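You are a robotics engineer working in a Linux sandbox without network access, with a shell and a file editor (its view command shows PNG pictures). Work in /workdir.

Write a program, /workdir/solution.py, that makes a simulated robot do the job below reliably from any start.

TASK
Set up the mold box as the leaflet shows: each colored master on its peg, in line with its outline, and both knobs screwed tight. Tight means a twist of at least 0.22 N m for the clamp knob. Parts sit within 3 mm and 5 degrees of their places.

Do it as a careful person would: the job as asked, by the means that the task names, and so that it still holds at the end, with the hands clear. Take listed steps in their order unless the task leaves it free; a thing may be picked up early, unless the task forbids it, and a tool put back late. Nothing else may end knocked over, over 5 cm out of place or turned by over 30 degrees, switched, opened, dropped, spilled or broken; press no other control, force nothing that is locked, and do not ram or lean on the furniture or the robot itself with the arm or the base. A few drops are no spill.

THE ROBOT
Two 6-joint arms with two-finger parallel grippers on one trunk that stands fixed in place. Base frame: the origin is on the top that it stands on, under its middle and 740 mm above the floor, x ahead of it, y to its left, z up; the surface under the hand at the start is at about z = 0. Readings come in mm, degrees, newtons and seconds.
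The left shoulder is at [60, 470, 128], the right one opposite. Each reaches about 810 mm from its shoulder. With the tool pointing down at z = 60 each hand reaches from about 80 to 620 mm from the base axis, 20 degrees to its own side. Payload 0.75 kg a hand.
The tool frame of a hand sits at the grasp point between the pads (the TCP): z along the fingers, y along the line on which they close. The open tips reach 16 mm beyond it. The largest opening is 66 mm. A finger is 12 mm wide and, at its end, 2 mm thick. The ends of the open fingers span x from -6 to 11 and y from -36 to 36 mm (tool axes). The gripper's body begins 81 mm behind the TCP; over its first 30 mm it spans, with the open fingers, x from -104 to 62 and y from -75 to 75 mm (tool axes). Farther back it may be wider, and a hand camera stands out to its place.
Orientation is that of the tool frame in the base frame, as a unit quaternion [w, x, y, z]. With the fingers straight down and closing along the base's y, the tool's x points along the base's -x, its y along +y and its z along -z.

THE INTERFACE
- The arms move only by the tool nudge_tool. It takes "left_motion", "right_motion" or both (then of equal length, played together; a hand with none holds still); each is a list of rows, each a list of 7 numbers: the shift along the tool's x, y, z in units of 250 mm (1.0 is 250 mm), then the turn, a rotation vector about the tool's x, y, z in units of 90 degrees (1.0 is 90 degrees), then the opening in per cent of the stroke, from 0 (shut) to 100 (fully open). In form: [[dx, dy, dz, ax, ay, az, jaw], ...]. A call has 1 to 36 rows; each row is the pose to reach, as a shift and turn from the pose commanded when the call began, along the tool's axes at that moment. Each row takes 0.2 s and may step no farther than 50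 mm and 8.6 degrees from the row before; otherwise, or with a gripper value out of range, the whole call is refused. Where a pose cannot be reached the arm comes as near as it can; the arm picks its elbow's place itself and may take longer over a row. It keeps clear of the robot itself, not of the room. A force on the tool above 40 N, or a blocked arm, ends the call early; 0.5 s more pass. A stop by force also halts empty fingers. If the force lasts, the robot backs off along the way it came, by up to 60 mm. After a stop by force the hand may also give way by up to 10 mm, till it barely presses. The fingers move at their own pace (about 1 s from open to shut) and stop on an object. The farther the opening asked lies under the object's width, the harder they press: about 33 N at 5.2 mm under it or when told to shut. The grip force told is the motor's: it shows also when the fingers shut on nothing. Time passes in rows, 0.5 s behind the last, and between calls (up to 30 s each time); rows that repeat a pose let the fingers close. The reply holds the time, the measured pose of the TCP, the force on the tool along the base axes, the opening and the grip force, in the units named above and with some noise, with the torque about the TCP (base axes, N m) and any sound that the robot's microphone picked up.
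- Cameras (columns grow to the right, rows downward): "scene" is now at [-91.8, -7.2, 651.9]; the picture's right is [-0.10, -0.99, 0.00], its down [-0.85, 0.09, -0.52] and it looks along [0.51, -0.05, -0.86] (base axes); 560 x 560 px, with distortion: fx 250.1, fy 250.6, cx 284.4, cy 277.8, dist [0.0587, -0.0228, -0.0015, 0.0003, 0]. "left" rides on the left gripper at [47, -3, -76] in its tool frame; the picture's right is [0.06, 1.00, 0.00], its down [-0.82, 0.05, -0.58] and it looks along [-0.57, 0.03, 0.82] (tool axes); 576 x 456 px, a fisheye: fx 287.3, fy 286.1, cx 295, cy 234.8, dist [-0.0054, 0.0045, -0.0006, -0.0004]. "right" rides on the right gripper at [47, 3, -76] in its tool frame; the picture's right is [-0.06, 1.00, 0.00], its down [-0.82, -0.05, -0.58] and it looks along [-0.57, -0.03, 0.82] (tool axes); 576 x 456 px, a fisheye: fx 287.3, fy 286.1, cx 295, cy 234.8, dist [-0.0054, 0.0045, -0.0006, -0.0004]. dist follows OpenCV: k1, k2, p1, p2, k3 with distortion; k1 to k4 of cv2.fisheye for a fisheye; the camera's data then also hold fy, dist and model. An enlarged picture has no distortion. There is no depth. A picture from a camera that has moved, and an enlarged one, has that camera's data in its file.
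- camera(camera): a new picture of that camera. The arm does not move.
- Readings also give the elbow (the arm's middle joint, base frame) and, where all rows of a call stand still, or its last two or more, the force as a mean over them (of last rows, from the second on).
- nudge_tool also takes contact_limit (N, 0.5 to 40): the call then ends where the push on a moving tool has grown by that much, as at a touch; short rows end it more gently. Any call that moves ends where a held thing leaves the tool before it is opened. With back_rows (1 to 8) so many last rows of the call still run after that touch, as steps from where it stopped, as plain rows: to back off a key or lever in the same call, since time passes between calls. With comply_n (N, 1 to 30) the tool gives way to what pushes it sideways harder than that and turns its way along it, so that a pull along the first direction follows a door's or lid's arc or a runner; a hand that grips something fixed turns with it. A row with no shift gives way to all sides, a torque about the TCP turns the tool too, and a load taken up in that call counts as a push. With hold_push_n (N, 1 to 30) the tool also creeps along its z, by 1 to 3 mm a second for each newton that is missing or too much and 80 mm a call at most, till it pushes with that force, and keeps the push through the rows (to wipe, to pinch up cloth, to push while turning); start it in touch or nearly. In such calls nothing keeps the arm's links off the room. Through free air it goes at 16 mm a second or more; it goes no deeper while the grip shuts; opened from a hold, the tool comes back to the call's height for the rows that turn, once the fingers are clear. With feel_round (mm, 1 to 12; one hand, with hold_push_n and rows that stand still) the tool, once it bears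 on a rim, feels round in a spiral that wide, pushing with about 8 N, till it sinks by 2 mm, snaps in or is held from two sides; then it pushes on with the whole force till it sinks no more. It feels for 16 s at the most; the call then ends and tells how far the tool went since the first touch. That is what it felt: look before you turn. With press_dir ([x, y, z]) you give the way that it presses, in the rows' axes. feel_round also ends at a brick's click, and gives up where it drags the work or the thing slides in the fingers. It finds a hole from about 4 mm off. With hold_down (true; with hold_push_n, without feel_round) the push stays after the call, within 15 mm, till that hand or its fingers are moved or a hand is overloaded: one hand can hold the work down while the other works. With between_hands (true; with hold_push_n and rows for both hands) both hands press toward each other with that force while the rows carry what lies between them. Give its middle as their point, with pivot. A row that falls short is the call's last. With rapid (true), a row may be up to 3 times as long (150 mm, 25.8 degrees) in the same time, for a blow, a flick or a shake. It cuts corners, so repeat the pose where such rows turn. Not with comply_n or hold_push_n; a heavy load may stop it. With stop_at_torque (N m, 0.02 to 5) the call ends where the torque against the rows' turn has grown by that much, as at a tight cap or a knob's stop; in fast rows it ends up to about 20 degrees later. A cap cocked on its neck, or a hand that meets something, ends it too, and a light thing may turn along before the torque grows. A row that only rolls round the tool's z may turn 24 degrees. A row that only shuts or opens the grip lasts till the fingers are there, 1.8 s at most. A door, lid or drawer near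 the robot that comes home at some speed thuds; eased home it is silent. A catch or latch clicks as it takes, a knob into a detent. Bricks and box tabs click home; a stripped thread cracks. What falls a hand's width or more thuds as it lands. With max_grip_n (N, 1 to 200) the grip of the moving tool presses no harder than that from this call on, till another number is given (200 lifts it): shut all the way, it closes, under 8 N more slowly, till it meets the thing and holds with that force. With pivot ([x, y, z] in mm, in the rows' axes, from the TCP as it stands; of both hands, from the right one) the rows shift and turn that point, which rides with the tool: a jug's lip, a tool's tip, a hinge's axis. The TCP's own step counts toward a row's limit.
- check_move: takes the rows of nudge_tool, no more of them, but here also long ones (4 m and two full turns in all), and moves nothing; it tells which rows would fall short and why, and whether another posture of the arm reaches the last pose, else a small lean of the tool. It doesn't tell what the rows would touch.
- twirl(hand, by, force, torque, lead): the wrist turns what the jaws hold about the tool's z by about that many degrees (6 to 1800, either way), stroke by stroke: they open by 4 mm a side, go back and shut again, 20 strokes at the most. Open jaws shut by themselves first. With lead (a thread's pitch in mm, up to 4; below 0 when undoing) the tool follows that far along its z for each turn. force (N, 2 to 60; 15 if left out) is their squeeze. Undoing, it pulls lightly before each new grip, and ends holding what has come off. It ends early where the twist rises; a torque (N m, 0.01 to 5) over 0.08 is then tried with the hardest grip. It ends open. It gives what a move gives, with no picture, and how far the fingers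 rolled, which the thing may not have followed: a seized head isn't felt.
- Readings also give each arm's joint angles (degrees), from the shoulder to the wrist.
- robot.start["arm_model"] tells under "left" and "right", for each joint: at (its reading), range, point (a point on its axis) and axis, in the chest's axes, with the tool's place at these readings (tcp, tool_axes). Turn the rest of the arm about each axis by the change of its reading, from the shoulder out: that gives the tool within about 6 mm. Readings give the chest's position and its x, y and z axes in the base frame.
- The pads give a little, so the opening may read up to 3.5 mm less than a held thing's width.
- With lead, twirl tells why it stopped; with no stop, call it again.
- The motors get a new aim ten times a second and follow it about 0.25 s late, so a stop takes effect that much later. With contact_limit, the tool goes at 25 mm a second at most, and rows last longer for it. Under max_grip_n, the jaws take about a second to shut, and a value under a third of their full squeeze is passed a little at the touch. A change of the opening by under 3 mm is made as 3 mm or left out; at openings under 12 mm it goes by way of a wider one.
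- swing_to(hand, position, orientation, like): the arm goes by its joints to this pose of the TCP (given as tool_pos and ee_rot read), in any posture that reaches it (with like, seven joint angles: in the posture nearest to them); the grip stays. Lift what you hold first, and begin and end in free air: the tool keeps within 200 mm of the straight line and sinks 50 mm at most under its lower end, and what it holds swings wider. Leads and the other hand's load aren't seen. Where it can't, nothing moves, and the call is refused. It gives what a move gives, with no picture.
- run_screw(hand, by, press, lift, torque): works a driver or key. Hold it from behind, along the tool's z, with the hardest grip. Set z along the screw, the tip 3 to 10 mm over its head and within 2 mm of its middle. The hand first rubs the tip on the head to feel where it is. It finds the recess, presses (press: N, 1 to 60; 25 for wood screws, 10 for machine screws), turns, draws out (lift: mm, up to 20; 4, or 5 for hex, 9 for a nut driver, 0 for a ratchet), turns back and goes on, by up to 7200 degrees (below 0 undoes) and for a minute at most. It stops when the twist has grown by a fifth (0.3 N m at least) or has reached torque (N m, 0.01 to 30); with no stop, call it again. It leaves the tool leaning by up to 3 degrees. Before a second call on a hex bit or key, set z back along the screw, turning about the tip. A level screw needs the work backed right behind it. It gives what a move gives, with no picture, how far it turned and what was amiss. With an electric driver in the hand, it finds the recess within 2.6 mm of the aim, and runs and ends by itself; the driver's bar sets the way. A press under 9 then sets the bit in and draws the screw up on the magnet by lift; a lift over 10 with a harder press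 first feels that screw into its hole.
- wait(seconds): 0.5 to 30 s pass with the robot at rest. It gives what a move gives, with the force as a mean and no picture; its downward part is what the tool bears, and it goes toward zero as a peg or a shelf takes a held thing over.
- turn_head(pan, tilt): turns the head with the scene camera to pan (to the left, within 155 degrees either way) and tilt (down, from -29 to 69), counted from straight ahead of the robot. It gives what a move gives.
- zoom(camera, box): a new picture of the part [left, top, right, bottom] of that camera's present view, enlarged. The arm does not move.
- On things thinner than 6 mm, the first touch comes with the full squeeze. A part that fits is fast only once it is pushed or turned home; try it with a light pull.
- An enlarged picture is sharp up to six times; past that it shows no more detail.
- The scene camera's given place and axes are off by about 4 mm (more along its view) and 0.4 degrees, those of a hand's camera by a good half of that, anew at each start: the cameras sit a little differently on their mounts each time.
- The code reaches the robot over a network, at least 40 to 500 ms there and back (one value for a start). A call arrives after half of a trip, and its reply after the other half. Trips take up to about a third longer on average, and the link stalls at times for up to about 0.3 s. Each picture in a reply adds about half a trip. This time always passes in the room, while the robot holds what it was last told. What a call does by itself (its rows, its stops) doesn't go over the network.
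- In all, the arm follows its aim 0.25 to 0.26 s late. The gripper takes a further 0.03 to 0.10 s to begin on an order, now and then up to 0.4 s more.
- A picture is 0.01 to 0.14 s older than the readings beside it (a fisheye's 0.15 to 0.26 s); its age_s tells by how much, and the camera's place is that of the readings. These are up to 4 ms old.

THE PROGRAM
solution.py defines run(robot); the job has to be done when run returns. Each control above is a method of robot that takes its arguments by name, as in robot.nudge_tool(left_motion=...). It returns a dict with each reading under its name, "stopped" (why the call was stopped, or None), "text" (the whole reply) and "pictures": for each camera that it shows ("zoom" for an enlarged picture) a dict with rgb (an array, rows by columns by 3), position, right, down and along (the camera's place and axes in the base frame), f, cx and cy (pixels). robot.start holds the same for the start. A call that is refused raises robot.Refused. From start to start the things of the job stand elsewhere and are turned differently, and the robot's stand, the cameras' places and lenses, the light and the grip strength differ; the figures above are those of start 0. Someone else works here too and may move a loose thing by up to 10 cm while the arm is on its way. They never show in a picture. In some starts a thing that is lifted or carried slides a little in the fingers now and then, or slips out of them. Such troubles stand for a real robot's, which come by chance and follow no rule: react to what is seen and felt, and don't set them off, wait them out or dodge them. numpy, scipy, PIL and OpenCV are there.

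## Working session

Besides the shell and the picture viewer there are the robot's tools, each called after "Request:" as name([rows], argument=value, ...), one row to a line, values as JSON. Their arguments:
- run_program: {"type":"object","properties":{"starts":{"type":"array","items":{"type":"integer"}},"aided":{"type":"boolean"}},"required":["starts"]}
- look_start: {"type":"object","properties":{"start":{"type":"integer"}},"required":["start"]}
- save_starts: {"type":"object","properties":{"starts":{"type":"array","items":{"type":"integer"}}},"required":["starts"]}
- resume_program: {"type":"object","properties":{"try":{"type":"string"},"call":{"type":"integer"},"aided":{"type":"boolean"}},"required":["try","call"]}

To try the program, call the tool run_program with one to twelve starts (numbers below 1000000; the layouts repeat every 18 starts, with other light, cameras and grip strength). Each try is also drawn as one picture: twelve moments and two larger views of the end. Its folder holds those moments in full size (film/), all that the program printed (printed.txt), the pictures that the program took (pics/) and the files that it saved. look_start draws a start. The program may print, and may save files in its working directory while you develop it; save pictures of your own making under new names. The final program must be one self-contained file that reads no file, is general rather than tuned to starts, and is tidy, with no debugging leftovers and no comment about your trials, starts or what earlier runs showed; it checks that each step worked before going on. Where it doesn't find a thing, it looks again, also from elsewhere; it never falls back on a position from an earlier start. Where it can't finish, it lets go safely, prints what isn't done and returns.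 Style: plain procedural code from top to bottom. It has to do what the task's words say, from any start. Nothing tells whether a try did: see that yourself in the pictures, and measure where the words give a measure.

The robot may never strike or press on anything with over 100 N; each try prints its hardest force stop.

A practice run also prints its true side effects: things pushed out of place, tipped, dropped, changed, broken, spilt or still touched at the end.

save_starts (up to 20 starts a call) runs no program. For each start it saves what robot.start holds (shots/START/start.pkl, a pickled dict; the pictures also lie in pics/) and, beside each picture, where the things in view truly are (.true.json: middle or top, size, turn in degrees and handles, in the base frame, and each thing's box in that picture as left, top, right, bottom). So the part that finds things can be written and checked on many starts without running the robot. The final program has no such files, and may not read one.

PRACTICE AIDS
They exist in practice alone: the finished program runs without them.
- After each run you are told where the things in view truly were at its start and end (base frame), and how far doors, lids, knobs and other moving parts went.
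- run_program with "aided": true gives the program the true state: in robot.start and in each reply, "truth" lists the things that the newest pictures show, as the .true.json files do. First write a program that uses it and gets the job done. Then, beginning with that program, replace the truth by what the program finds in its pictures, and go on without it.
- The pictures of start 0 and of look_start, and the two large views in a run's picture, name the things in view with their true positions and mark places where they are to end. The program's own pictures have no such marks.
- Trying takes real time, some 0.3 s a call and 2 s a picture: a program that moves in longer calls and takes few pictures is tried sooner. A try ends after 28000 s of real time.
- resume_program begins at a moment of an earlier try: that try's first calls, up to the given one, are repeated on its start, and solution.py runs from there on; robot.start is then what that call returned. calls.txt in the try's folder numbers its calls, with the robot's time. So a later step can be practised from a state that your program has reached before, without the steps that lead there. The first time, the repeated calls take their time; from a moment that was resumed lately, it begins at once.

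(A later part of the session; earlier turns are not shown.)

View /workdir/pics/a.png

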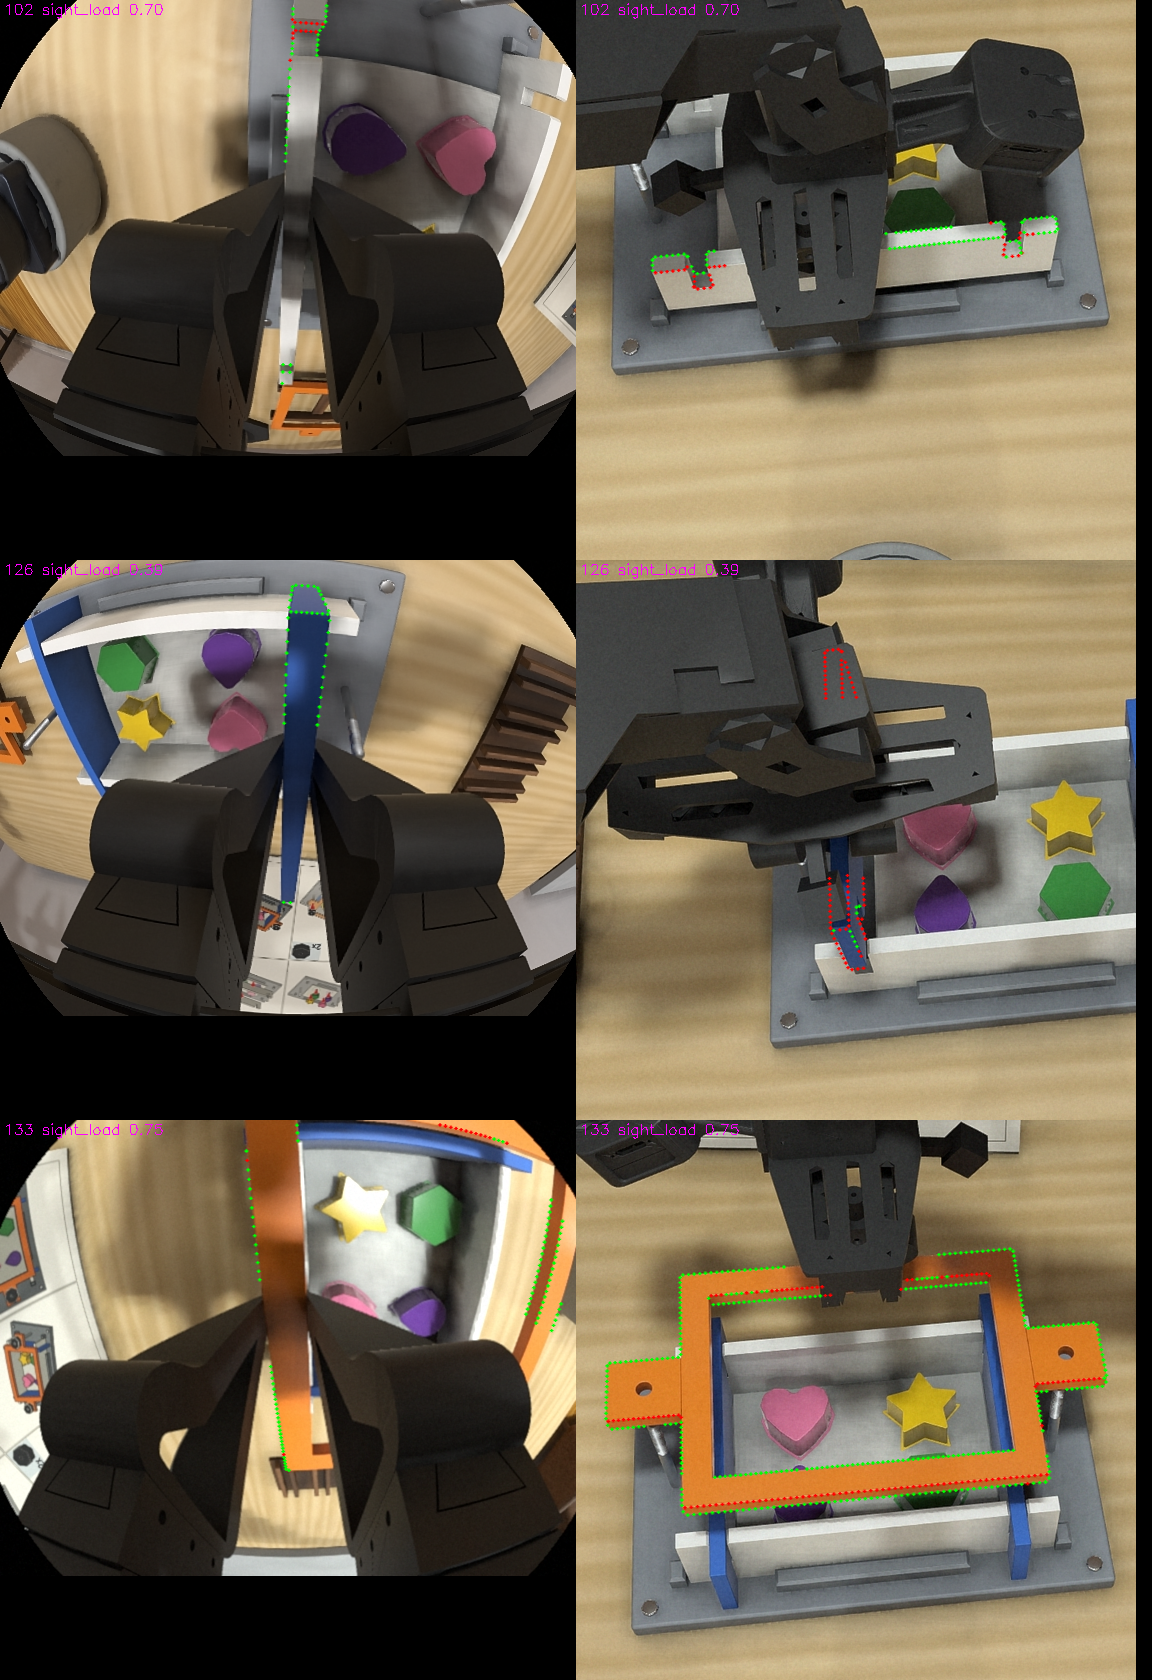

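```bash
cd /workdir; ls; wc -l src/*.py; cat build.sh; cat main2.py; cat src/a_head.py src/b_shapes.py
```

```text
PP.pkl
__pycache__
build.sh
dev0.py
geo.py
grab.py
kin.py
m.py
main1.py
main2.py
mont.py
pics
plateobs.pkl
plates.pkl
plot.py
pobs.pkl
refit.py
replay.py
runs
shots
solution.py
src
src_old
start0
t1.py
t10.py
t11.py
t12.py
t13.py
t14.py
t15.py
t16.py
t17.py
t18.py
t19.py
t2.py
t20.py
t21.py
t3.py
t4.py
t5.py
t6.py
t7.py
t8.py
t9.py
util.py
   69 src/a_head.py
  212 src/b_shapes.py
  200 src/c_vision.py
  189 src/d_arms.py
  174 src/e_look.py
  143 src/f_plan.py
  262 src/g_job.py
   70 src/z_dev.py
 1319 total
#!/bin/bash
cd /workdir; cat src/[a-y]_*.py src/z_dev.py $1 > solution.py; python -m py_compile solution.py
def dev_main(robot):
    begin(robot)
    survey()
    print([n for n,t in things.items() if t['at'] is None])
    for h in ('left','right'): print(calibrate(arms[h]),end=' ')
    save_state('cal')
    for name,seat in seats():
        ok=bring(name,seat); print(name,ok,end=' ')
        if not ok: break
        save_state(name.replace(' ',''))
    for a in arms.values(): park(a)
    save_state('end')
import cv2
import numpy as np
from scipy.ndimage import gaussian_filter1d
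from scipy.spatial import ConvexHull
from scipy.spatial.transform import Rotation


# ---------------------------------------------------------------- poses (4 x 4, mm)

def pose(R=None, p=(0, 0, 0)):
    T = np.eye(4)
    T[:3, 3] = p
    if R is not None:
        T[:3, :3] = R
    return T


def turn(vector):
    return cv2.Rodrigues(np.array(vector, float))[0]


def turn_of(R):
    return Rotation.from_matrix(R[:3, :3]).as_rotvec()


def flat(x=0.0, y=0.0, z=0.0, yaw=0.0):
    return pose(turn([0, 0, np.radians(yaw)]), (x, y, z))


def inv(T):
    return pose(T[:3, :3].T, -T[:3, :3].T @ T[:3, 3])


def moved(T, points):
    return np.asarray(points, float) @ T[:3, :3].T + T[:3, 3]


def raised(T, height):
    return flat(z=height) @ T


def yaw_of(T):
    return np.degrees(np.arctan2(T[1, 0], T[0, 0]))


def tilt_of(T):
    return np.degrees(np.arccos(np.clip(T[2, 2], -1, 1)))


def wrap(angle, period=360.0):
    return (angle + period / 2) % period - period / 2


def gap(T, goal):
    """Shift and turn (base axes, about T's origin) that take T to the goal."""
    return np.r_[goal[:3, 3] - T[:3, 3], turn_of(goal[:3, :3] @ T[:3, :3].T)]


def stepped(T, step):
    return pose(turn(step[3:]) @ T[:3, :3], T[:3, 3] + step[:3])


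def length(v):
    return float(np.linalg.norm(v))


def unit(v):
    return v / (np.linalg.norm(v, axis=-1, keepdims=True) + 1e-12)


# ---------------------------------------------------------------- shapes of the things

COLOURS = {
    "table": (190, 165, 115), "plate": (115, 122, 128), "floor": (205, 208, 200),
    "long wall": (210, 210, 203), "short wall": (50, 100, 195), "frame": (210, 110, 30),
    "wood": (75, 52, 40), "knob": (50, 50, 52), "heart": (215, 115, 150), "star": (205, 170, 30),
    "drop": (100, 55, 150), "hexagon": (45, 125, 55), "paper": (190, 190, 180), "unknown": (np.nan,) * 3,
}
PEGS = {"hexagon": (34, -25), "drop": (-34, -27), "star": (34, 22), "heart": (-34, 24)}
STUDS = (-102.2, 102.2)
PLATE_LEVEL = 2.0


def ring(radius, n, start=0.0):
    a = np.radians(start + np.arange(n) * 360 / n)
    return np.c_[np.cos(a), np.sin(a)] * np.reshape(radius, (-1, 1))


def rectangle(x0, x1, y0, y1):
    return np.array([(x0, y0), (x1, y0), (x1, y1), (x0, y1)], float)


def mirrored(half):
    """A closed outline from its right half, listed from the bottom to the top."""
    half = np.array(half, float)
    return np.vstack([half, half[-2:0:-1] * (-1, 1)])


def at_height(outline, z):
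    return np.c_[outline, np.full(len(outline), float(z))]


def new_body():
    return {"solids": [], "edges": [], "inks": []}


def add_solid(body, points, colour):
    planes = np.unique(ConvexHull(points).equations.round(5), axis=0)
    body["solids"].append((planes, np.array(COLOURS[colour], float), np.array(points, float)))


def add_block(body, outline, z0, z1, colour):
    add_solid(body, np.vstack([at_height(outline, z0), at_height(outline, z1)]), colour)


def add_edges(body, starts, ends, ink="unknown"):
    """Edges to fit; with an ink they are printed lines."""
    body["edges"] += list(zip(starts, ends))
    body["inks"] += [COLOURS[ink]] * len(starts)


def add_loop(body, points, ink="unknown"):
    add_edges(body, points, np.roll(points, -1, axis=0), ink)


def add_prism_edges(body, one, other):
    add_loop(body, one)
    add_loop(body, other)
    add_edges(body, one, other)

def add_bar(body, one, other, colour):
    add_solid(body, np.vstack([one, other]), colour)
    add_prism_edges(body, one, other)


OUTLINES = {
    "hexagon": ring(18.5, 6),
    "drop": mirrored([(0, -15.6), (6.8, -14.1), (12.5, -9.0), (14.5, -1.9), (12.3, 5.6), (0, 21.3)]),
    "star": ring([11.55, 20.85] * 5, 10, 54),
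    "heart": mirrored([(0, -18.9), (8.6, -11.3), (15.5, -3.1), (18.5, 5.6), (16.4, 12.7), (10.5, 15.9),
                       (4.7, 15.0), (0, 10.6)]),
    "knob": ring([15.8, 16.5, 17.3, 16.5] * 7, 28, 13.1),
}


def plate_body():
    body = new_body()
    for outline, z0, z1, colour in ((rectangle(-125, 125, -80, 80), 0, 10, "plate"),
                                    (rectangle(-70, 70, -50, 50), 10, 16, "floor")):
        add_bar(body, at_height(outline, z0), at_height(outline, z1), colour)
    for side in (1, -1):
        rail = rectangle(59 * side, 68.1 * side, 10, 19.2)
        add_bar(body, *(np.c_[np.full(4, x), rail] for x in (-50, 50)), "plate")
        for end in (1, -1):
            stop = rectangle(95.9 * end, 104.2 * end, 48.7 * side, 60.1 * side)
            add_bar(body, at_height(stop, 10), at_height(stop, 19.1), "plate")
    for x in STUDS:
        add_block(body, ring(3.3, 6) + (x, 0), 10, 77, "unknown")
    for kind, peg in PEGS.items():
        add_loop(body, at_height(OUTLINES[kind] * 1.05 + peg, 17.1), kind)
        add_block(body, ring(5.3, 6) + peg, 16, 25, "unknown")
    return body


def prism_body(kind, height, sectors):
    body, outline = new_body(), OUTLINES[kind]
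    for part in np.array_split(np.arange(len(outline)), sectors):
        piece = outline[np.append(part, part[-1] + 1) % len(outline)]
        add_block(body, np.vstack([piece, (0, 0)]), 0, height, kind)
    if kind in PEGS:
        add_loop(body, at_height(outline, height))
    else:
        add_prism_edges(body, at_height(outline, 0), at_height(outline, height))
    return body


def wall_body(kind, half, back, slot_end, open_side):
    """A wall along x; its two slots reach from the open side's height to slot_end."""
    body, inner, outer = new_body(), half - 25, half - 16
    for x0, x1, z in ((-half, -outer, open_side), (-inner, inner, open_side), (outer, half, open_side),
                      (-half, half, slot_end)):
        add_block(body, rectangle(x0, x1, -4, 4), back, z, kind)
    face = np.array([(half, back), (half, open_side), (outer, open_side), (outer, slot_end),
                     (inner, slot_end), (inner, open_side)], float)
    face = np.vstack([face, face[::-1] * (-1, 1)])
    add_prism_edges(body, *(np.insert(face, 1, y, axis=1) for y in (-4, 4)))
    return body


def frame_body():
    body = new_body()
    for side in (1, -1):
        add_block(body, rectangle(-84.4, 84.4, 50.4 * side, 64.4 * side), 0, 8, "frame")
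        add_block(body, rectangle(70.4 * side, 84.4 * side, -64.4, 64.4), 0, 8, "frame")
        add_block(body, rectangle(70.4 * side, 119.5 * side, -16, 16), 0, 8, "frame")
    end = np.array([(84.4, -64.4), (84.4, -16), (119.5, -16), (119.5, 16), (84.4, 16), (84.4, 64.4)])
    for outline in (np.vstack([end, -end]), rectangle(-70.4, 70.4, -50.4, 50.4)):
        add_prism_edges(body, at_height(outline, 0), at_height(outline, 8))
    return body


def blocks_body(blocks, colour):
    body = new_body()
    for *sides, z0, z1 in blocks:
        add_block(body, rectangle(*sides), z0, z1, colour)
    return body


def leaflet_body():
    """The leaning sheet; the origin is the middle of its lower edge, y points behind it."""
    body = new_body()
    sheet = np.array([(-210, 0, 2), (210, 0, 2), (210, 136, 265), (-210, 136, 265)], float)
    add_solid(body, np.vstack([sheet, sheet + (0, 4, -2)]), "paper")
    low = np.vstack([sheet[3] * 0.35 + sheet[0] * 0.65, sheet[:2], sheet[2] * 0.35 + sheet[1] * 0.65])
    add_edges(body, low[:-1], low[1:])
    return body


def mast_body():
    body = new_body()
    add_block(body, ring(48, 8), 0, 15, "unknown")
    add_solid(body, np.vstack([at_height(ring(28, 8), 0), at_height(ring(28, 8) - (110, 0), 560)]), "unknown")
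    return body


def gripper_body(opening, margin=0.0, housing=True):
    """Fingers and housing in the tool frame."""
    body = blocks_body([(-104, 62, -75, 75, -111, -81), (-55, 75, -45, 45, -200, -111)] if housing else [], "unknown")
    for side in (1, -1):
        cuts = [at_height(rectangle(x0 - margin, x1 + margin, side * (opening - margin) / 2,
                                    side * (opening / 2 + thick + margin)), z + margin)
                for x0, x1, thick, z in ((-1, 9.5, 2, 16), (-18, 22, 12, -31), (-25, 29, 28, -46), (-28, 29, 40, -81))]
        add_solid(body, np.vstack(cuts[:2]), "unknown")
        add_solid(body, np.vstack(cuts[1:]), "unknown")
    return body


def joined(parts):
    """One body made of several (body, pose)."""
    whole = new_body()
    for body, T in parts:
        whole["solids"] += [(planes @ inv(T), colour, moved(T, points)) for planes, colour, points in body["solids"]]
        whole["edges"] += [tuple(moved(T, edge)) for edge in body["edges"]]
        whole["inks"] += body["inks"]
    return whole


def corners(body):
    return np.vstack([points for _, _, points in body["solids"]])


def skin(body, spacing=9.0):
    """Points spread along the edges and diagonals of the body's faces."""
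    spread = []
    for _, _, points in body["solids"]:
        triangles = ConvexHull(points).simplices
        for a, b in points[np.unique(np.sort(np.stack([triangles, np.roll(triangles, 1, 1)], -1).reshape(-1, 2)), axis=0)]:
            spread.append(np.linspace(a, b, 2 + int(length(b - a) / spacing)))
    spread = np.vstack(spread)
    return spread[np.unique(np.round(spread / 3), axis=0, return_index=True)[1]]


def distance(body, T, points):
    """About how far the nearest of the points is from the body; below zero inside it."""
    local = moved(inv(T), points)
    return min((local @ planes[:, :3].T + planes[:, 3]).max(1).min() for planes, _, _ in body["solids"])


BODIES = {
    "plate": plate_body(), "frame": frame_body(), "leaflet": leaflet_body(), "mast": mast_body(),
    "arm foot": blocks_body([(-230, 105, -105, 105, 0, 25), (-65, 65, -65, 65, 0, 175)], "unknown"),
    "hexagon": prism_body("hexagon", 18, 1), "drop": prism_body("drop", 18, 1),
    "star": prism_body("star", 18, 5), "heart": prism_body("heart", 18, 2), "knob": prism_body("knob", 19, 7),
    "long wall": wall_body("long wall", 95, 0, 22, 45), "short wall": wall_body("short wall", 75, 45, 23, 0),
    "rack": blocks_body([(-40, 40, -81, 81, 0, 6)] + [(-40, 40, y - 10, y + 10, 0, 18) for y in (-63, -21, 21, 63)],
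                        "wood"),
    "rest": blocks_body([(-62, -50, -68, 68, 0, 14), (50, 62, -68, 68, 0, 14), (-56, 56, -8, 8, 0, 6)], "wood"),
}
SYMMETRY = {"hexagon": 6, "drop": 1, "star": 5, "heart": 1, "knob": 7, "long wall": 2, "short wall": 2, "frame": 2}
```

```bash
cd /workdir; cat src/c_vision.py src/d_arms.py
```

```text
# ---------------------------------------------------------------- pictures and edge fitting

def tone(rgb):
    """Brightness and two hue values on a log scale, so that a shadow changes only the first."""
    return np.log(rgb + 6.0) @ np.array([[0.33, 0.33, 0.33], [0.71, -0.71, 0.0], [0.41, 0.41, -0.82]]).T


def camera_pose(picture):
    axes = np.c_[picture["right"], picture["down"], picture["along"]]
    return pose(Rotation.from_matrix(axes).as_matrix(), picture["position"])


def make_view(picture, at, cover=()):
    """A picture with its camera's pose; cover lists (body, pose) of what hides things in it alone."""
    return dict(picture, at=at, image=picture["rgb"].astype(np.float32), cover=list(cover))


def project(view, points):
    x, y, z = np.moveaxis(moved(inv(view["at"]), points), -1, 0)
    k = view.get("dist", np.zeros(5))
    if view.get("model") == "fisheye":
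        r = np.hypot(x, y) + 1e-9
        a = np.arctan2(r, z)
        s = a * (1 + k[0] * a ** 2 + k[1] * a ** 4 + k[2] * a ** 6 + k[3] * a ** 8) / r
        x, y = x * s, y * s
    else:
        x, y = x / np.maximum(z, 1), y / np.maximum(z, 1)
        r2 = np.minimum(x * x + y * y, 3)
        s = 1 + k[0] * r2 + k[1] * r2 ** 2 + k[4] * r2 ** 3
        x, y = (x * s + 2 * k[2] * x * y + k[3] * (r2 + 2 * x * x),
                y * s + k[2] * (r2 + 2 * y * y) + 2 * k[3] * x * y)
    return np.stack([view["f"] * x + view["cx"], view.get("fy", view["f"]) * y + view["cy"]], -1)


def cast(origin, targets, bodies):
    """For rays through the targets: how far along they first hit a body, and the colour expected there."""
    rays = targets - origin
    reach = np.full(len(rays), np.inf)
    colour = np.tile(np.array(COLOURS["table"], float), (len(rays), 1))
    for body, T in bodies:
        start, ways = moved(inv(T), origin), rays @ T[:3, :3]
        for planes, paint, _ in body["solids"]:
            slope = ways @ planes[:, :3].T
            t = -(planes[:, :3] @ start + planes[:, 3]) / np.where(np.abs(slope) < 1e-9, 1e-9, slope)
            entry = np.where(slope < 0, t, -np.inf)
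            enter, leave = entry.max(1), np.where(slope >= 0, t, np.inf).min(1)
            hit = (enter < leave) & (enter > 0) & (enter < reach)
            face = planes[entry[hit].argmax(1), :3]
            light = 0.62 + 0.38 * np.clip(face @ T[2, :3], 0, 1)[:, None]
            gloss = 0.7 * (1 + np.sum(face * unit(ways[hit]), 1))[:, None] ** 3
            reach[hit], colour[hit] = enter[hit], paint * light * (1 - gloss) + gloss * np.array([135, 128, 112])
    return reach, colour


def edge_points(view, body, T, others):
    """Points on the body's edges that this view should show, with the colours on their two sides."""
    ends = np.array(body["edges"])
    seen = project(view, moved(T, ends))
    size = np.linalg.norm(seen[:, 1] - seen[:, 0], axis=1)
    count = np.where(size < 3, 0, np.clip(size // (3 if size.sum() < 700 else 5), 1, 60)).astype(int)
    edge = np.repeat(np.arange(len(ends)), count)
    part = (np.arange(len(edge)) - np.repeat(np.cumsum(count) - count, count) + 0.5) / count[edge]
    way = ends[edge, 1] - ends[edge, 0]
    local = ends[edge, 0] + way * part[:, None]
    point, way, eye = moved(T, local), unit(way @ T[:3, :3].T), view["at"][:3, 3]
    far = np.linalg.norm(point - eye, axis=1)
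    aside = unit(np.cross(point - eye, way)) * (far / view["f"])[:, None]
    pixel = project(view, point)
    along = unit(project(view, point + 0.1 * way) - pixel)
    normal = np.c_[-along[:, 1], along[:, 0]]
    aside /= np.sum((project(view, point + aside) - pixel) * normal, axis=1, keepdims=True) + 1e-9
    rows, columns = view["image"].shape[:2]
    keep = (pixel > 4).all(1) & (pixel < (columns - 5, rows - 5)).all(1)
    if view.get("model") == "fisheye":
        keep &= np.hypot(pixel[:, 0] - view["cx"], pixel[:, 1] - view["cy"]) < 0.52 * columns
    rays = np.concatenate([point + aside * k for k in (0, -1.0, -3.2, 1.0, 3.2)])
    reach, colour = cast(eye, rays, [(body, T)] + list(others) + view["cover"])
    colour = colour.reshape(5, -1, 3)
    ink = np.array(body["inks"], float)[edge]
    printed = ~np.isnan(ink[:, 0])
    low, high = np.where(printed[:, None], ink, colour[1]), colour[3]
    with np.errstate(invalid="ignore"):
        keep &= (1 - reach[:len(edge)]) * far < 0.4
        keep &= (np.abs(colour[1] - colour[2]).max(1) < 12) & (np.abs(colour[3] - colour[4]).max(1) < 12)
        keep &= np.linalg.norm((tone(high) - tone(low)) * (0.8, 1, 1), axis=1) > 0.12
    found = dict(edge=edge, part=part, local=local, pixel=pixel, normal=normal, low=low, high=high, printed=printed)
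    return {name: values[keep] for name, values in found.items()}


def colours_at(image, pixels):
    pixels = pixels.astype(np.float32)
    return cv2.remap(image, pixels[..., 0], pixels[..., 1], cv2.INTER_LINEAR, borderMode=cv2.BORDER_REPLICATE)


def likeness(points, low, high):
    """0 to 1: how well the colours seen on the two sides (points by trials) match the expected ones."""
    seen_low, seen_high = tone(low), tone(high)
    want_low, want_high = tone(points["low"])[:, None], tone(points["high"])[:, None]
    seen, want = seen_high - seen_low, want_high - want_low
    weights = np.ones(want.shape)
    weights[..., 0] = 0.8 / (1 + np.sum(want[..., 1:] ** 2, -1) / 0.3 ** 2)
    seen, want = seen * weights, want * weights
    strength = np.clip(np.sum(seen * want, -1) / np.sum(want * want, -1) / 0.4, 0, 1)
    agreement = np.clip(np.sum(unit(seen) * unit(want), -1), 0, 1) ** 2
    off = 0
    for seen, want in ((seen_low, want_low), (seen_high, want_high)):
        colourful = np.linalg.norm(want[..., 1:], axis=-1)
        off = off + np.sum((seen - want)[..., 1:] ** 2, -1) / (0.3 + 0.4 * colourful) ** 2
        off = off + (np.maximum(np.abs(seen[..., 0] - want[..., 0] + 0.3) - 0.8, 0) / 0.3) ** 2
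    return strength * agreement * np.exp(-off / 2)


def best_shift(view, points, T, reach, turns):
    """Slides and turns the body in the level plane, up to reach mm; gives the best match and its pose."""
    some = {name: values[::max(1, len(values) // 180)] for name, values in points.items()}
    image = cv2.GaussianBlur(view["image"], (0, 0), 1.3)
    point = moved(T, some["local"])
    middle, side = point.mean(0), 3.5 * some["normal"][:, None]
    step = max(2.8 * np.median(np.linalg.norm(point - view["at"][:3, 3], axis=1)) / view["f"], reach / 18)
    steps = np.arange(-np.ceil(reach / step), np.ceil(reach / step) + 1) * step
    shifts = np.stack(np.meshgrid(steps, steps, [0]), -1).reshape(-1, 3)
    printed, best = some["printed"][:, None, None], (-1, T)
    for angle in turns:
        spin = flat(*middle, angle) @ flat(*-middle)
        tried = project(view, moved(spin, point)[:, None] + shifts)
        before, on, after = (colours_at(image, tried + side * k) for k in (-1, 0, 1))
        score = likeness(some, np.where(printed, on, before), np.where(printed, (before + after) / 2, after)).mean(0)
        score *= 1 - 0.05 * np.sum(shifts ** 2, 1) / reach ** 2
        if score.max() > best[0]:
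            best = (score.max(), flat(*shifts[score.argmax()]) @ spin @ T)
    return best


def find_edges(view, points, reach):
    """Across each expected edge: the places of the edges in the picture, and how like the expected one each is."""
    t = np.arange(-reach - 4, reach + 5.0)
    normal = points["normal"][:, None]
    across = points["pixel"][:, None] + t[:, None] * normal
    along = normal[..., ::-1] * (1, -1)
    profile = sum(colours_at(view["image"], across + along * k) for k in (-1.3, 0, 1.3)) / 3
    sharp, soft = (gaussian_filter1d(profile, s, axis=1, mode="nearest") for s in (0.6, 1.2))
    printed = points["printed"][:, None, None]

    def by(values, k):
        return np.roll(values, -k, axis=1)

    low = np.where(printed, sharp, by(sharp, -2))
    high = np.where(printed, (by(sharp, -4) + by(sharp, 4)) / 2, by(sharp, 2))
    line = np.sum(((by(soft, -3) + by(soft, 3)) / 2 - soft) * unit(points["high"] - points["low"])[:, None], -1)
    answer = np.where(printed[..., 0], line, np.linalg.norm(by(sharp, 1) - by(sharp, -1), axis=-1))
    before, after = by(answer, -1), by(answer, 1)
    peak = (answer > before) & (answer >= after) & (answer > 2) & (np.abs(t) <= reach)
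    place = t + np.clip((after - before) / np.maximum(2 * (2 * answer - before - after), 1e-6), -0.5, 0.5)
    return place, np.where(peak, likeness(points, low, high), 0)


def edge_slopes(view, points, T):
    """How far each point lies across its edge from where it was expected, and how the pose changes that."""
    point = moved(T, points["local"])
    pixel = project(view, point)
    slope = np.stack([np.sum((project(view, point + d) - pixel) * points["normal"], 1) / 0.05
                      for d in np.eye(3) * 0.05], 1)
    return np.sum((pixel - points["pixel"]) * points["normal"], 1), np.c_[slope, np.cross(point - T[:3, 3], slope)]


def belief(shift, angle, axes=np.eye(4)):
    """Information matrix for a pose known to so many mm and degrees (one value, or one for each of the axes)."""
    both = np.kron(np.eye(2), axes[:3, :3])
    return both @ np.diag(1 / np.r_[np.ones(3) * shift, np.ones(3) * np.radians(angle)] ** 2) @ both.T


def fit(views, body, guess, known, others=(), reach=7, search=0, turns=(0,)):
    """Fits the body's pose to the edges in the views, from a guess with the information matrix known.

    Gives the pose, the share of the expected edge points that were found, their number and the information."""
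    T, share, number, information = guess, 0.0, 0, known
    if search:
        points = edge_points(views[0], body, T, others)
        if len(points["edge"]) < 12:
            return {"at": T, "share": 0.0, "number": 0, "known": known}
        T = best_shift(views[0], points, T, search, turns)[1]
    for span, widths in ((reach, np.geomspace(reach / 2, 1.2, 5)), (3, (1.5, 1.0, 0.8, 0.8))):
        seen = [(view, edge_points(view, body, T, others)) for view in views]
        seen = [(view, points, *find_edges(view, points, span)) for view, points in seen if len(points["edge"])]
        for width in widths:
            information, pull, number, expected = known.copy(), known @ gap(T, guess), 0, 1e-9
            for view, points, place, like in seen:
                off, slopes = edge_slopes(view, points, T)
                miss = place - off[:, None]
                weight = like * np.exp(-(miss / width) ** 2 / 2)
                pick = np.arange(len(off)), weight.argmax(1)
                weighted = slopes.T * weight[pick] / max(width, 1.0) ** 2
                information += weighted @ slopes
                pull += weighted @ miss[pick]
                number += int(np.sum((like[pick] > 0.2) & (np.abs(miss[pick]) < 1.3)))
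                expected += len(off)
            T, share = stepped(T, np.linalg.solve(information, pull)), number / expected
    return {"at": T, "share": share, "number": number, "known": information}



# ---------------------------------------------------------------- the arms

JOINTS = [0, 1, 3, 4, 5, 6]
SIDES = {"left": 1, "right": -1}
DOWN = pose(np.diag([-1.0, 1.0, -1.0]))
FRICTION = np.radians([0.32, 0.8, -0.65, 0.3, 0.3, 0.4])
REACH = 596.0

job = {}
arms = {}
things = {}


def new_arm(start, hand):
    """The arm's chain, and what is learnt about it: error holds joint offsets, a base shift and the camera's seat."""
    model, chest = start["arm_model"][hand], np.array(start["chest position"])
    tool = pose(Rotation.from_matrix(np.array(model["tool_axes"]).T).as_matrix(), model["tcp"] + chest)
    q = np.radians(model["at"])[JOINTS]
    doubt = np.r_[np.radians([1.2, 1.2, 1.2, 3, 3, 3]), 6, 6, 4, 1.6, 1.6, 1.6, np.radians([0.3, 0.3, 0.3])]
    return {"hand": hand, "axes": unit(np.array(model["axis"])[JOINTS]), "points": model["point"] + chest,
            "zero": q, "limits": np.radians(model["range"])[JOINTS], "tool": tool,
            "mount": inv(tool) @ camera_pose(start["pictures"][hand]),
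            "error": np.zeros(15), "doubt": np.diag(doubt ** 2), "fix": np.eye(4), "bias": np.zeros(6),
            "q": q, "target": q, "aim": tool, "lost": True, "jaw": 66.0, "width": 66.0, "load": None}


def forward(arm, q):
    """The tool's pose as the joints tell it, with each joint's axis and a point on it."""
    T, axes, points = np.eye(4), [], []
    for axis, point, angle in zip(arm["axes"], arm["points"][JOINTS], q - arm["zero"]):
        axes.append(T[:3, :3] @ axis)
        points.append(moved(T, point))
        R = turn(axis * angle)
        T = T @ pose(R, point - R @ point)
    return T @ arm["tool"], np.array(axes), np.array(points)


def solve(arm, T, q):
    """The joint angles near q that give the pose T, or None."""
    for _ in range(30):
        at, axes, points = forward(arm, q)
        slopes = np.vstack([np.cross(axes, at[:3, 3] - points).T, axes.T])
        step = np.linalg.lstsq(slopes, gap(at, T), rcond=None)[0]
        q = q + step / max(1.0, np.abs(step).max() / 0.4)
        if np.abs(step).max() < 1e-3:
            return q
    return None


def real(arm, q, error=None):
    """Where the tool truly is at these joint readings."""
    error = arm["error"] if error is None else error
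    return arm["fix"] @ flat(*error[6:9]) @ forward(arm, q + error[:6])[0]


def eye(arm, q, error):
    return real(arm, q, error) @ arm["mount"] @ stepped(np.eye(4), error[9:])


def wrist_from_shoulder(arm, T):
    return moved(T, (0, 0, -200)) - arm["points"][1] - arm["error"][6:9]


def joints_for(arm, T):
    """The joint readings, elbow up, that truly put the tool at T, or None if it is out of reach."""
    wrist = wrist_from_shoulder(arm, T)
    if length(wrist) > REACH + 6 or length(wrist[:2]) < 110:
        return None
    heading, side = np.degrees(np.arctan2(wrist[1], wrist[0])), SIDES[arm["hand"]]
    seed = np.radians([-side * heading, 10, 90, 0, 80, side * wrap(yaw_of(T @ DOWN) - heading)])
    q = solve(arm, inv(arm["fix"] @ flat(*arm["error"][6:9])) @ T, seed)
    if q is None:
        return None
    q = wrap(q - arm["error"][:6], 2 * np.pi)
    inside = (q > arm["limits"][:, 0] + 0.05) & (q < arm["limits"][:, 1] - 0.05)
    return q if inside.all() and q[2] > 0.35 else None


def within_reach(arm, T):
    """The pose, drawn toward the shoulder if the arm would not get there."""
    wrist = wrist_from_shoulder(arm, T)
    excess = length(wrist[:2]) - np.sqrt(max(REACH ** 2 - wrist[2] ** 2, 0))
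    return flat(*(-max(excess, 0) * unit(wrist[:2]))) @ T


def sag(arm, q):
    """How far the joints come to rest from their command."""
    T, axes, points = forward(arm, q)
    masses = [(0.7 * points[2] + 0.3 * points[1], 0.8), (points[3], 0.6), ((points[5] + T[:3, 3]) / 2, 1.0)]
    shoulder, elbow = (sum(np.cross(centre - points[j], (0, 0, -0.00981 * mass)) @ axes[j]
                           for centre, mass in masses[j - 1:]) for j in (1, 2))
    return np.radians([0, 0.125 * shoulder, 0.17 * elbow, 0, 0, 0]) + arm["bias"]


def aim_for(arm, q):
    return forward(arm, q - sag(arm, q))[0]


def take_readings(reply):
    for hand, arm in arms.items():
        T = pose(Rotation.from_quat(np.roll(reply[hand + "_ee_rot"], -1)).as_matrix(), reply[hand + "_tool_pos"])
        q = np.radians(reply[hand + "_joint angles"])[JOINTS]
        exact = solve(arm, T, q)
        arm["q"], arm["width"] = q if exact is None else exact, reply[hand + "_width"]
    return reply


def lose_aim(arm):
    """After a stop the robot's command is only known to be near the tool."""
    arm.update(target=arm["q"], aim=forward(arm, arm["q"])[0], lost=True)


def swing(arm, q):
    """In free air: goes to these joint readings by an absolute command."""
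    aim = aim_for(arm, q)
    angles = np.degrees(np.insert(q, 2, 0))
    take_readings(job["robot"].swing_to(hand=arm["hand"], position=aim[:3, 3].tolist(), like=angles.tolist(),
                                        orientation=np.roll(Rotation.from_matrix(aim[:3, :3]).as_quat(), 1).tolist()))
    arm.update(target=q, aim=aim, lost=False)


def row_for(arm, aim):
    step = inv(arm["aim"]) @ aim
    return [*(step[:3, 3] / 250).tolist(), *(turn_of(step) / (np.pi / 2)).tolist(), float(arm["jaw"] / 0.66)]


def play(arm, path, **options):
    """Runs through a list of joint readings; False if the robot stopped on the way."""
    aims, last = [], arm["aim"]
    for q in path:
        step = gap(last, aim_for(arm, q))
        count = int(max(length(step[:3]) / 46, length(step[3:]) / 0.14)) + 1
        aims += [stepped(last, step * (k + 1) / count) for k in range(count)]
        last = aims[-1]
    while aims:
        rows = [row_for(arm, aim) for aim in aims[:36]]
        count = next((k for k, row in enumerate(rows) if length(row[3:6]) > 1.6), len(rows))
        reply = take_readings(job["robot"].nudge_tool(**{arm["hand"] + "_motion": rows[:count]}, **options))
        if reply["stopped"] or "out of reach" in reply["text"]:
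            lose_aim(arm)
            return False
        arm["aim"], aims = aims[count - 1], aims[count:]
    arm["target"] = path[-1]
    return True


def line(arm, start, end, step):
    """Joint readings that take the tool along a straight line, with rows of about step mm."""
    a, b = forward(arm, start)[0][:3, 3], forward(arm, end)[0][:3, 3]
    spin = max(np.abs(end - start)[[0, 5]].sum(), np.abs(end - start)[3:5].max())
    path = []
    for part in np.linspace(0, 1, 2 + int(max(length(b - a) / step, spin / 0.135)))[1:]:
        q = start + (end - start) * part
        exact = solve(arm, pose(forward(arm, q)[0][:3, :3], a + (b - a) * part), q)
        path.append(q if exact is None else exact)
    return path


def shaken(path, strength):
    """The path with a tremor on it that keeps the joints from sticking."""
    strength = np.ones(len(path)) * strength
    return [q + FRICTION * strength[k] * (-1) ** (k // 2) for k, q in enumerate(path)]


def glide(arm, goal, step=25.0, tremor=0.0):
    q = joints_for(arm, goal)
    return q is not None and play(arm, shaken(line(arm, arm["target"], q, step), tremor) + [q, q])


def settle(arm, goal, within=0.8, tries=3):
    """Brings the tool to rest at the goal, in spite of the joints' friction."""
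    for _ in range(tries):
        q = joints_for(arm, goal)
        if q is None or not play(arm, line(arm, arm["target"], q, 15) + shaken([q] * 16, np.linspace(1.7, 0.6, 16)) + [q, q]):
            return False
        miss = gap(real(arm, arm["q"]), goal)
        arm["bias"] = arm["bias"] + 0.5 * (arm["q"] - q)
        if length(miss[:2]) < within and abs(miss[2]) < 3 * within:
            break
    return True


def set_jaws(arm, opening):
    arm["jaw"] = float(np.clip(opening, 0, 66))
    rows = [row_for(arm, arm["aim"])] * 3
    if take_readings(job["robot"].nudge_tool(**{arm["hand"] + "_motion": rows}))["stopped"]:
        lose_aim(arm)
```

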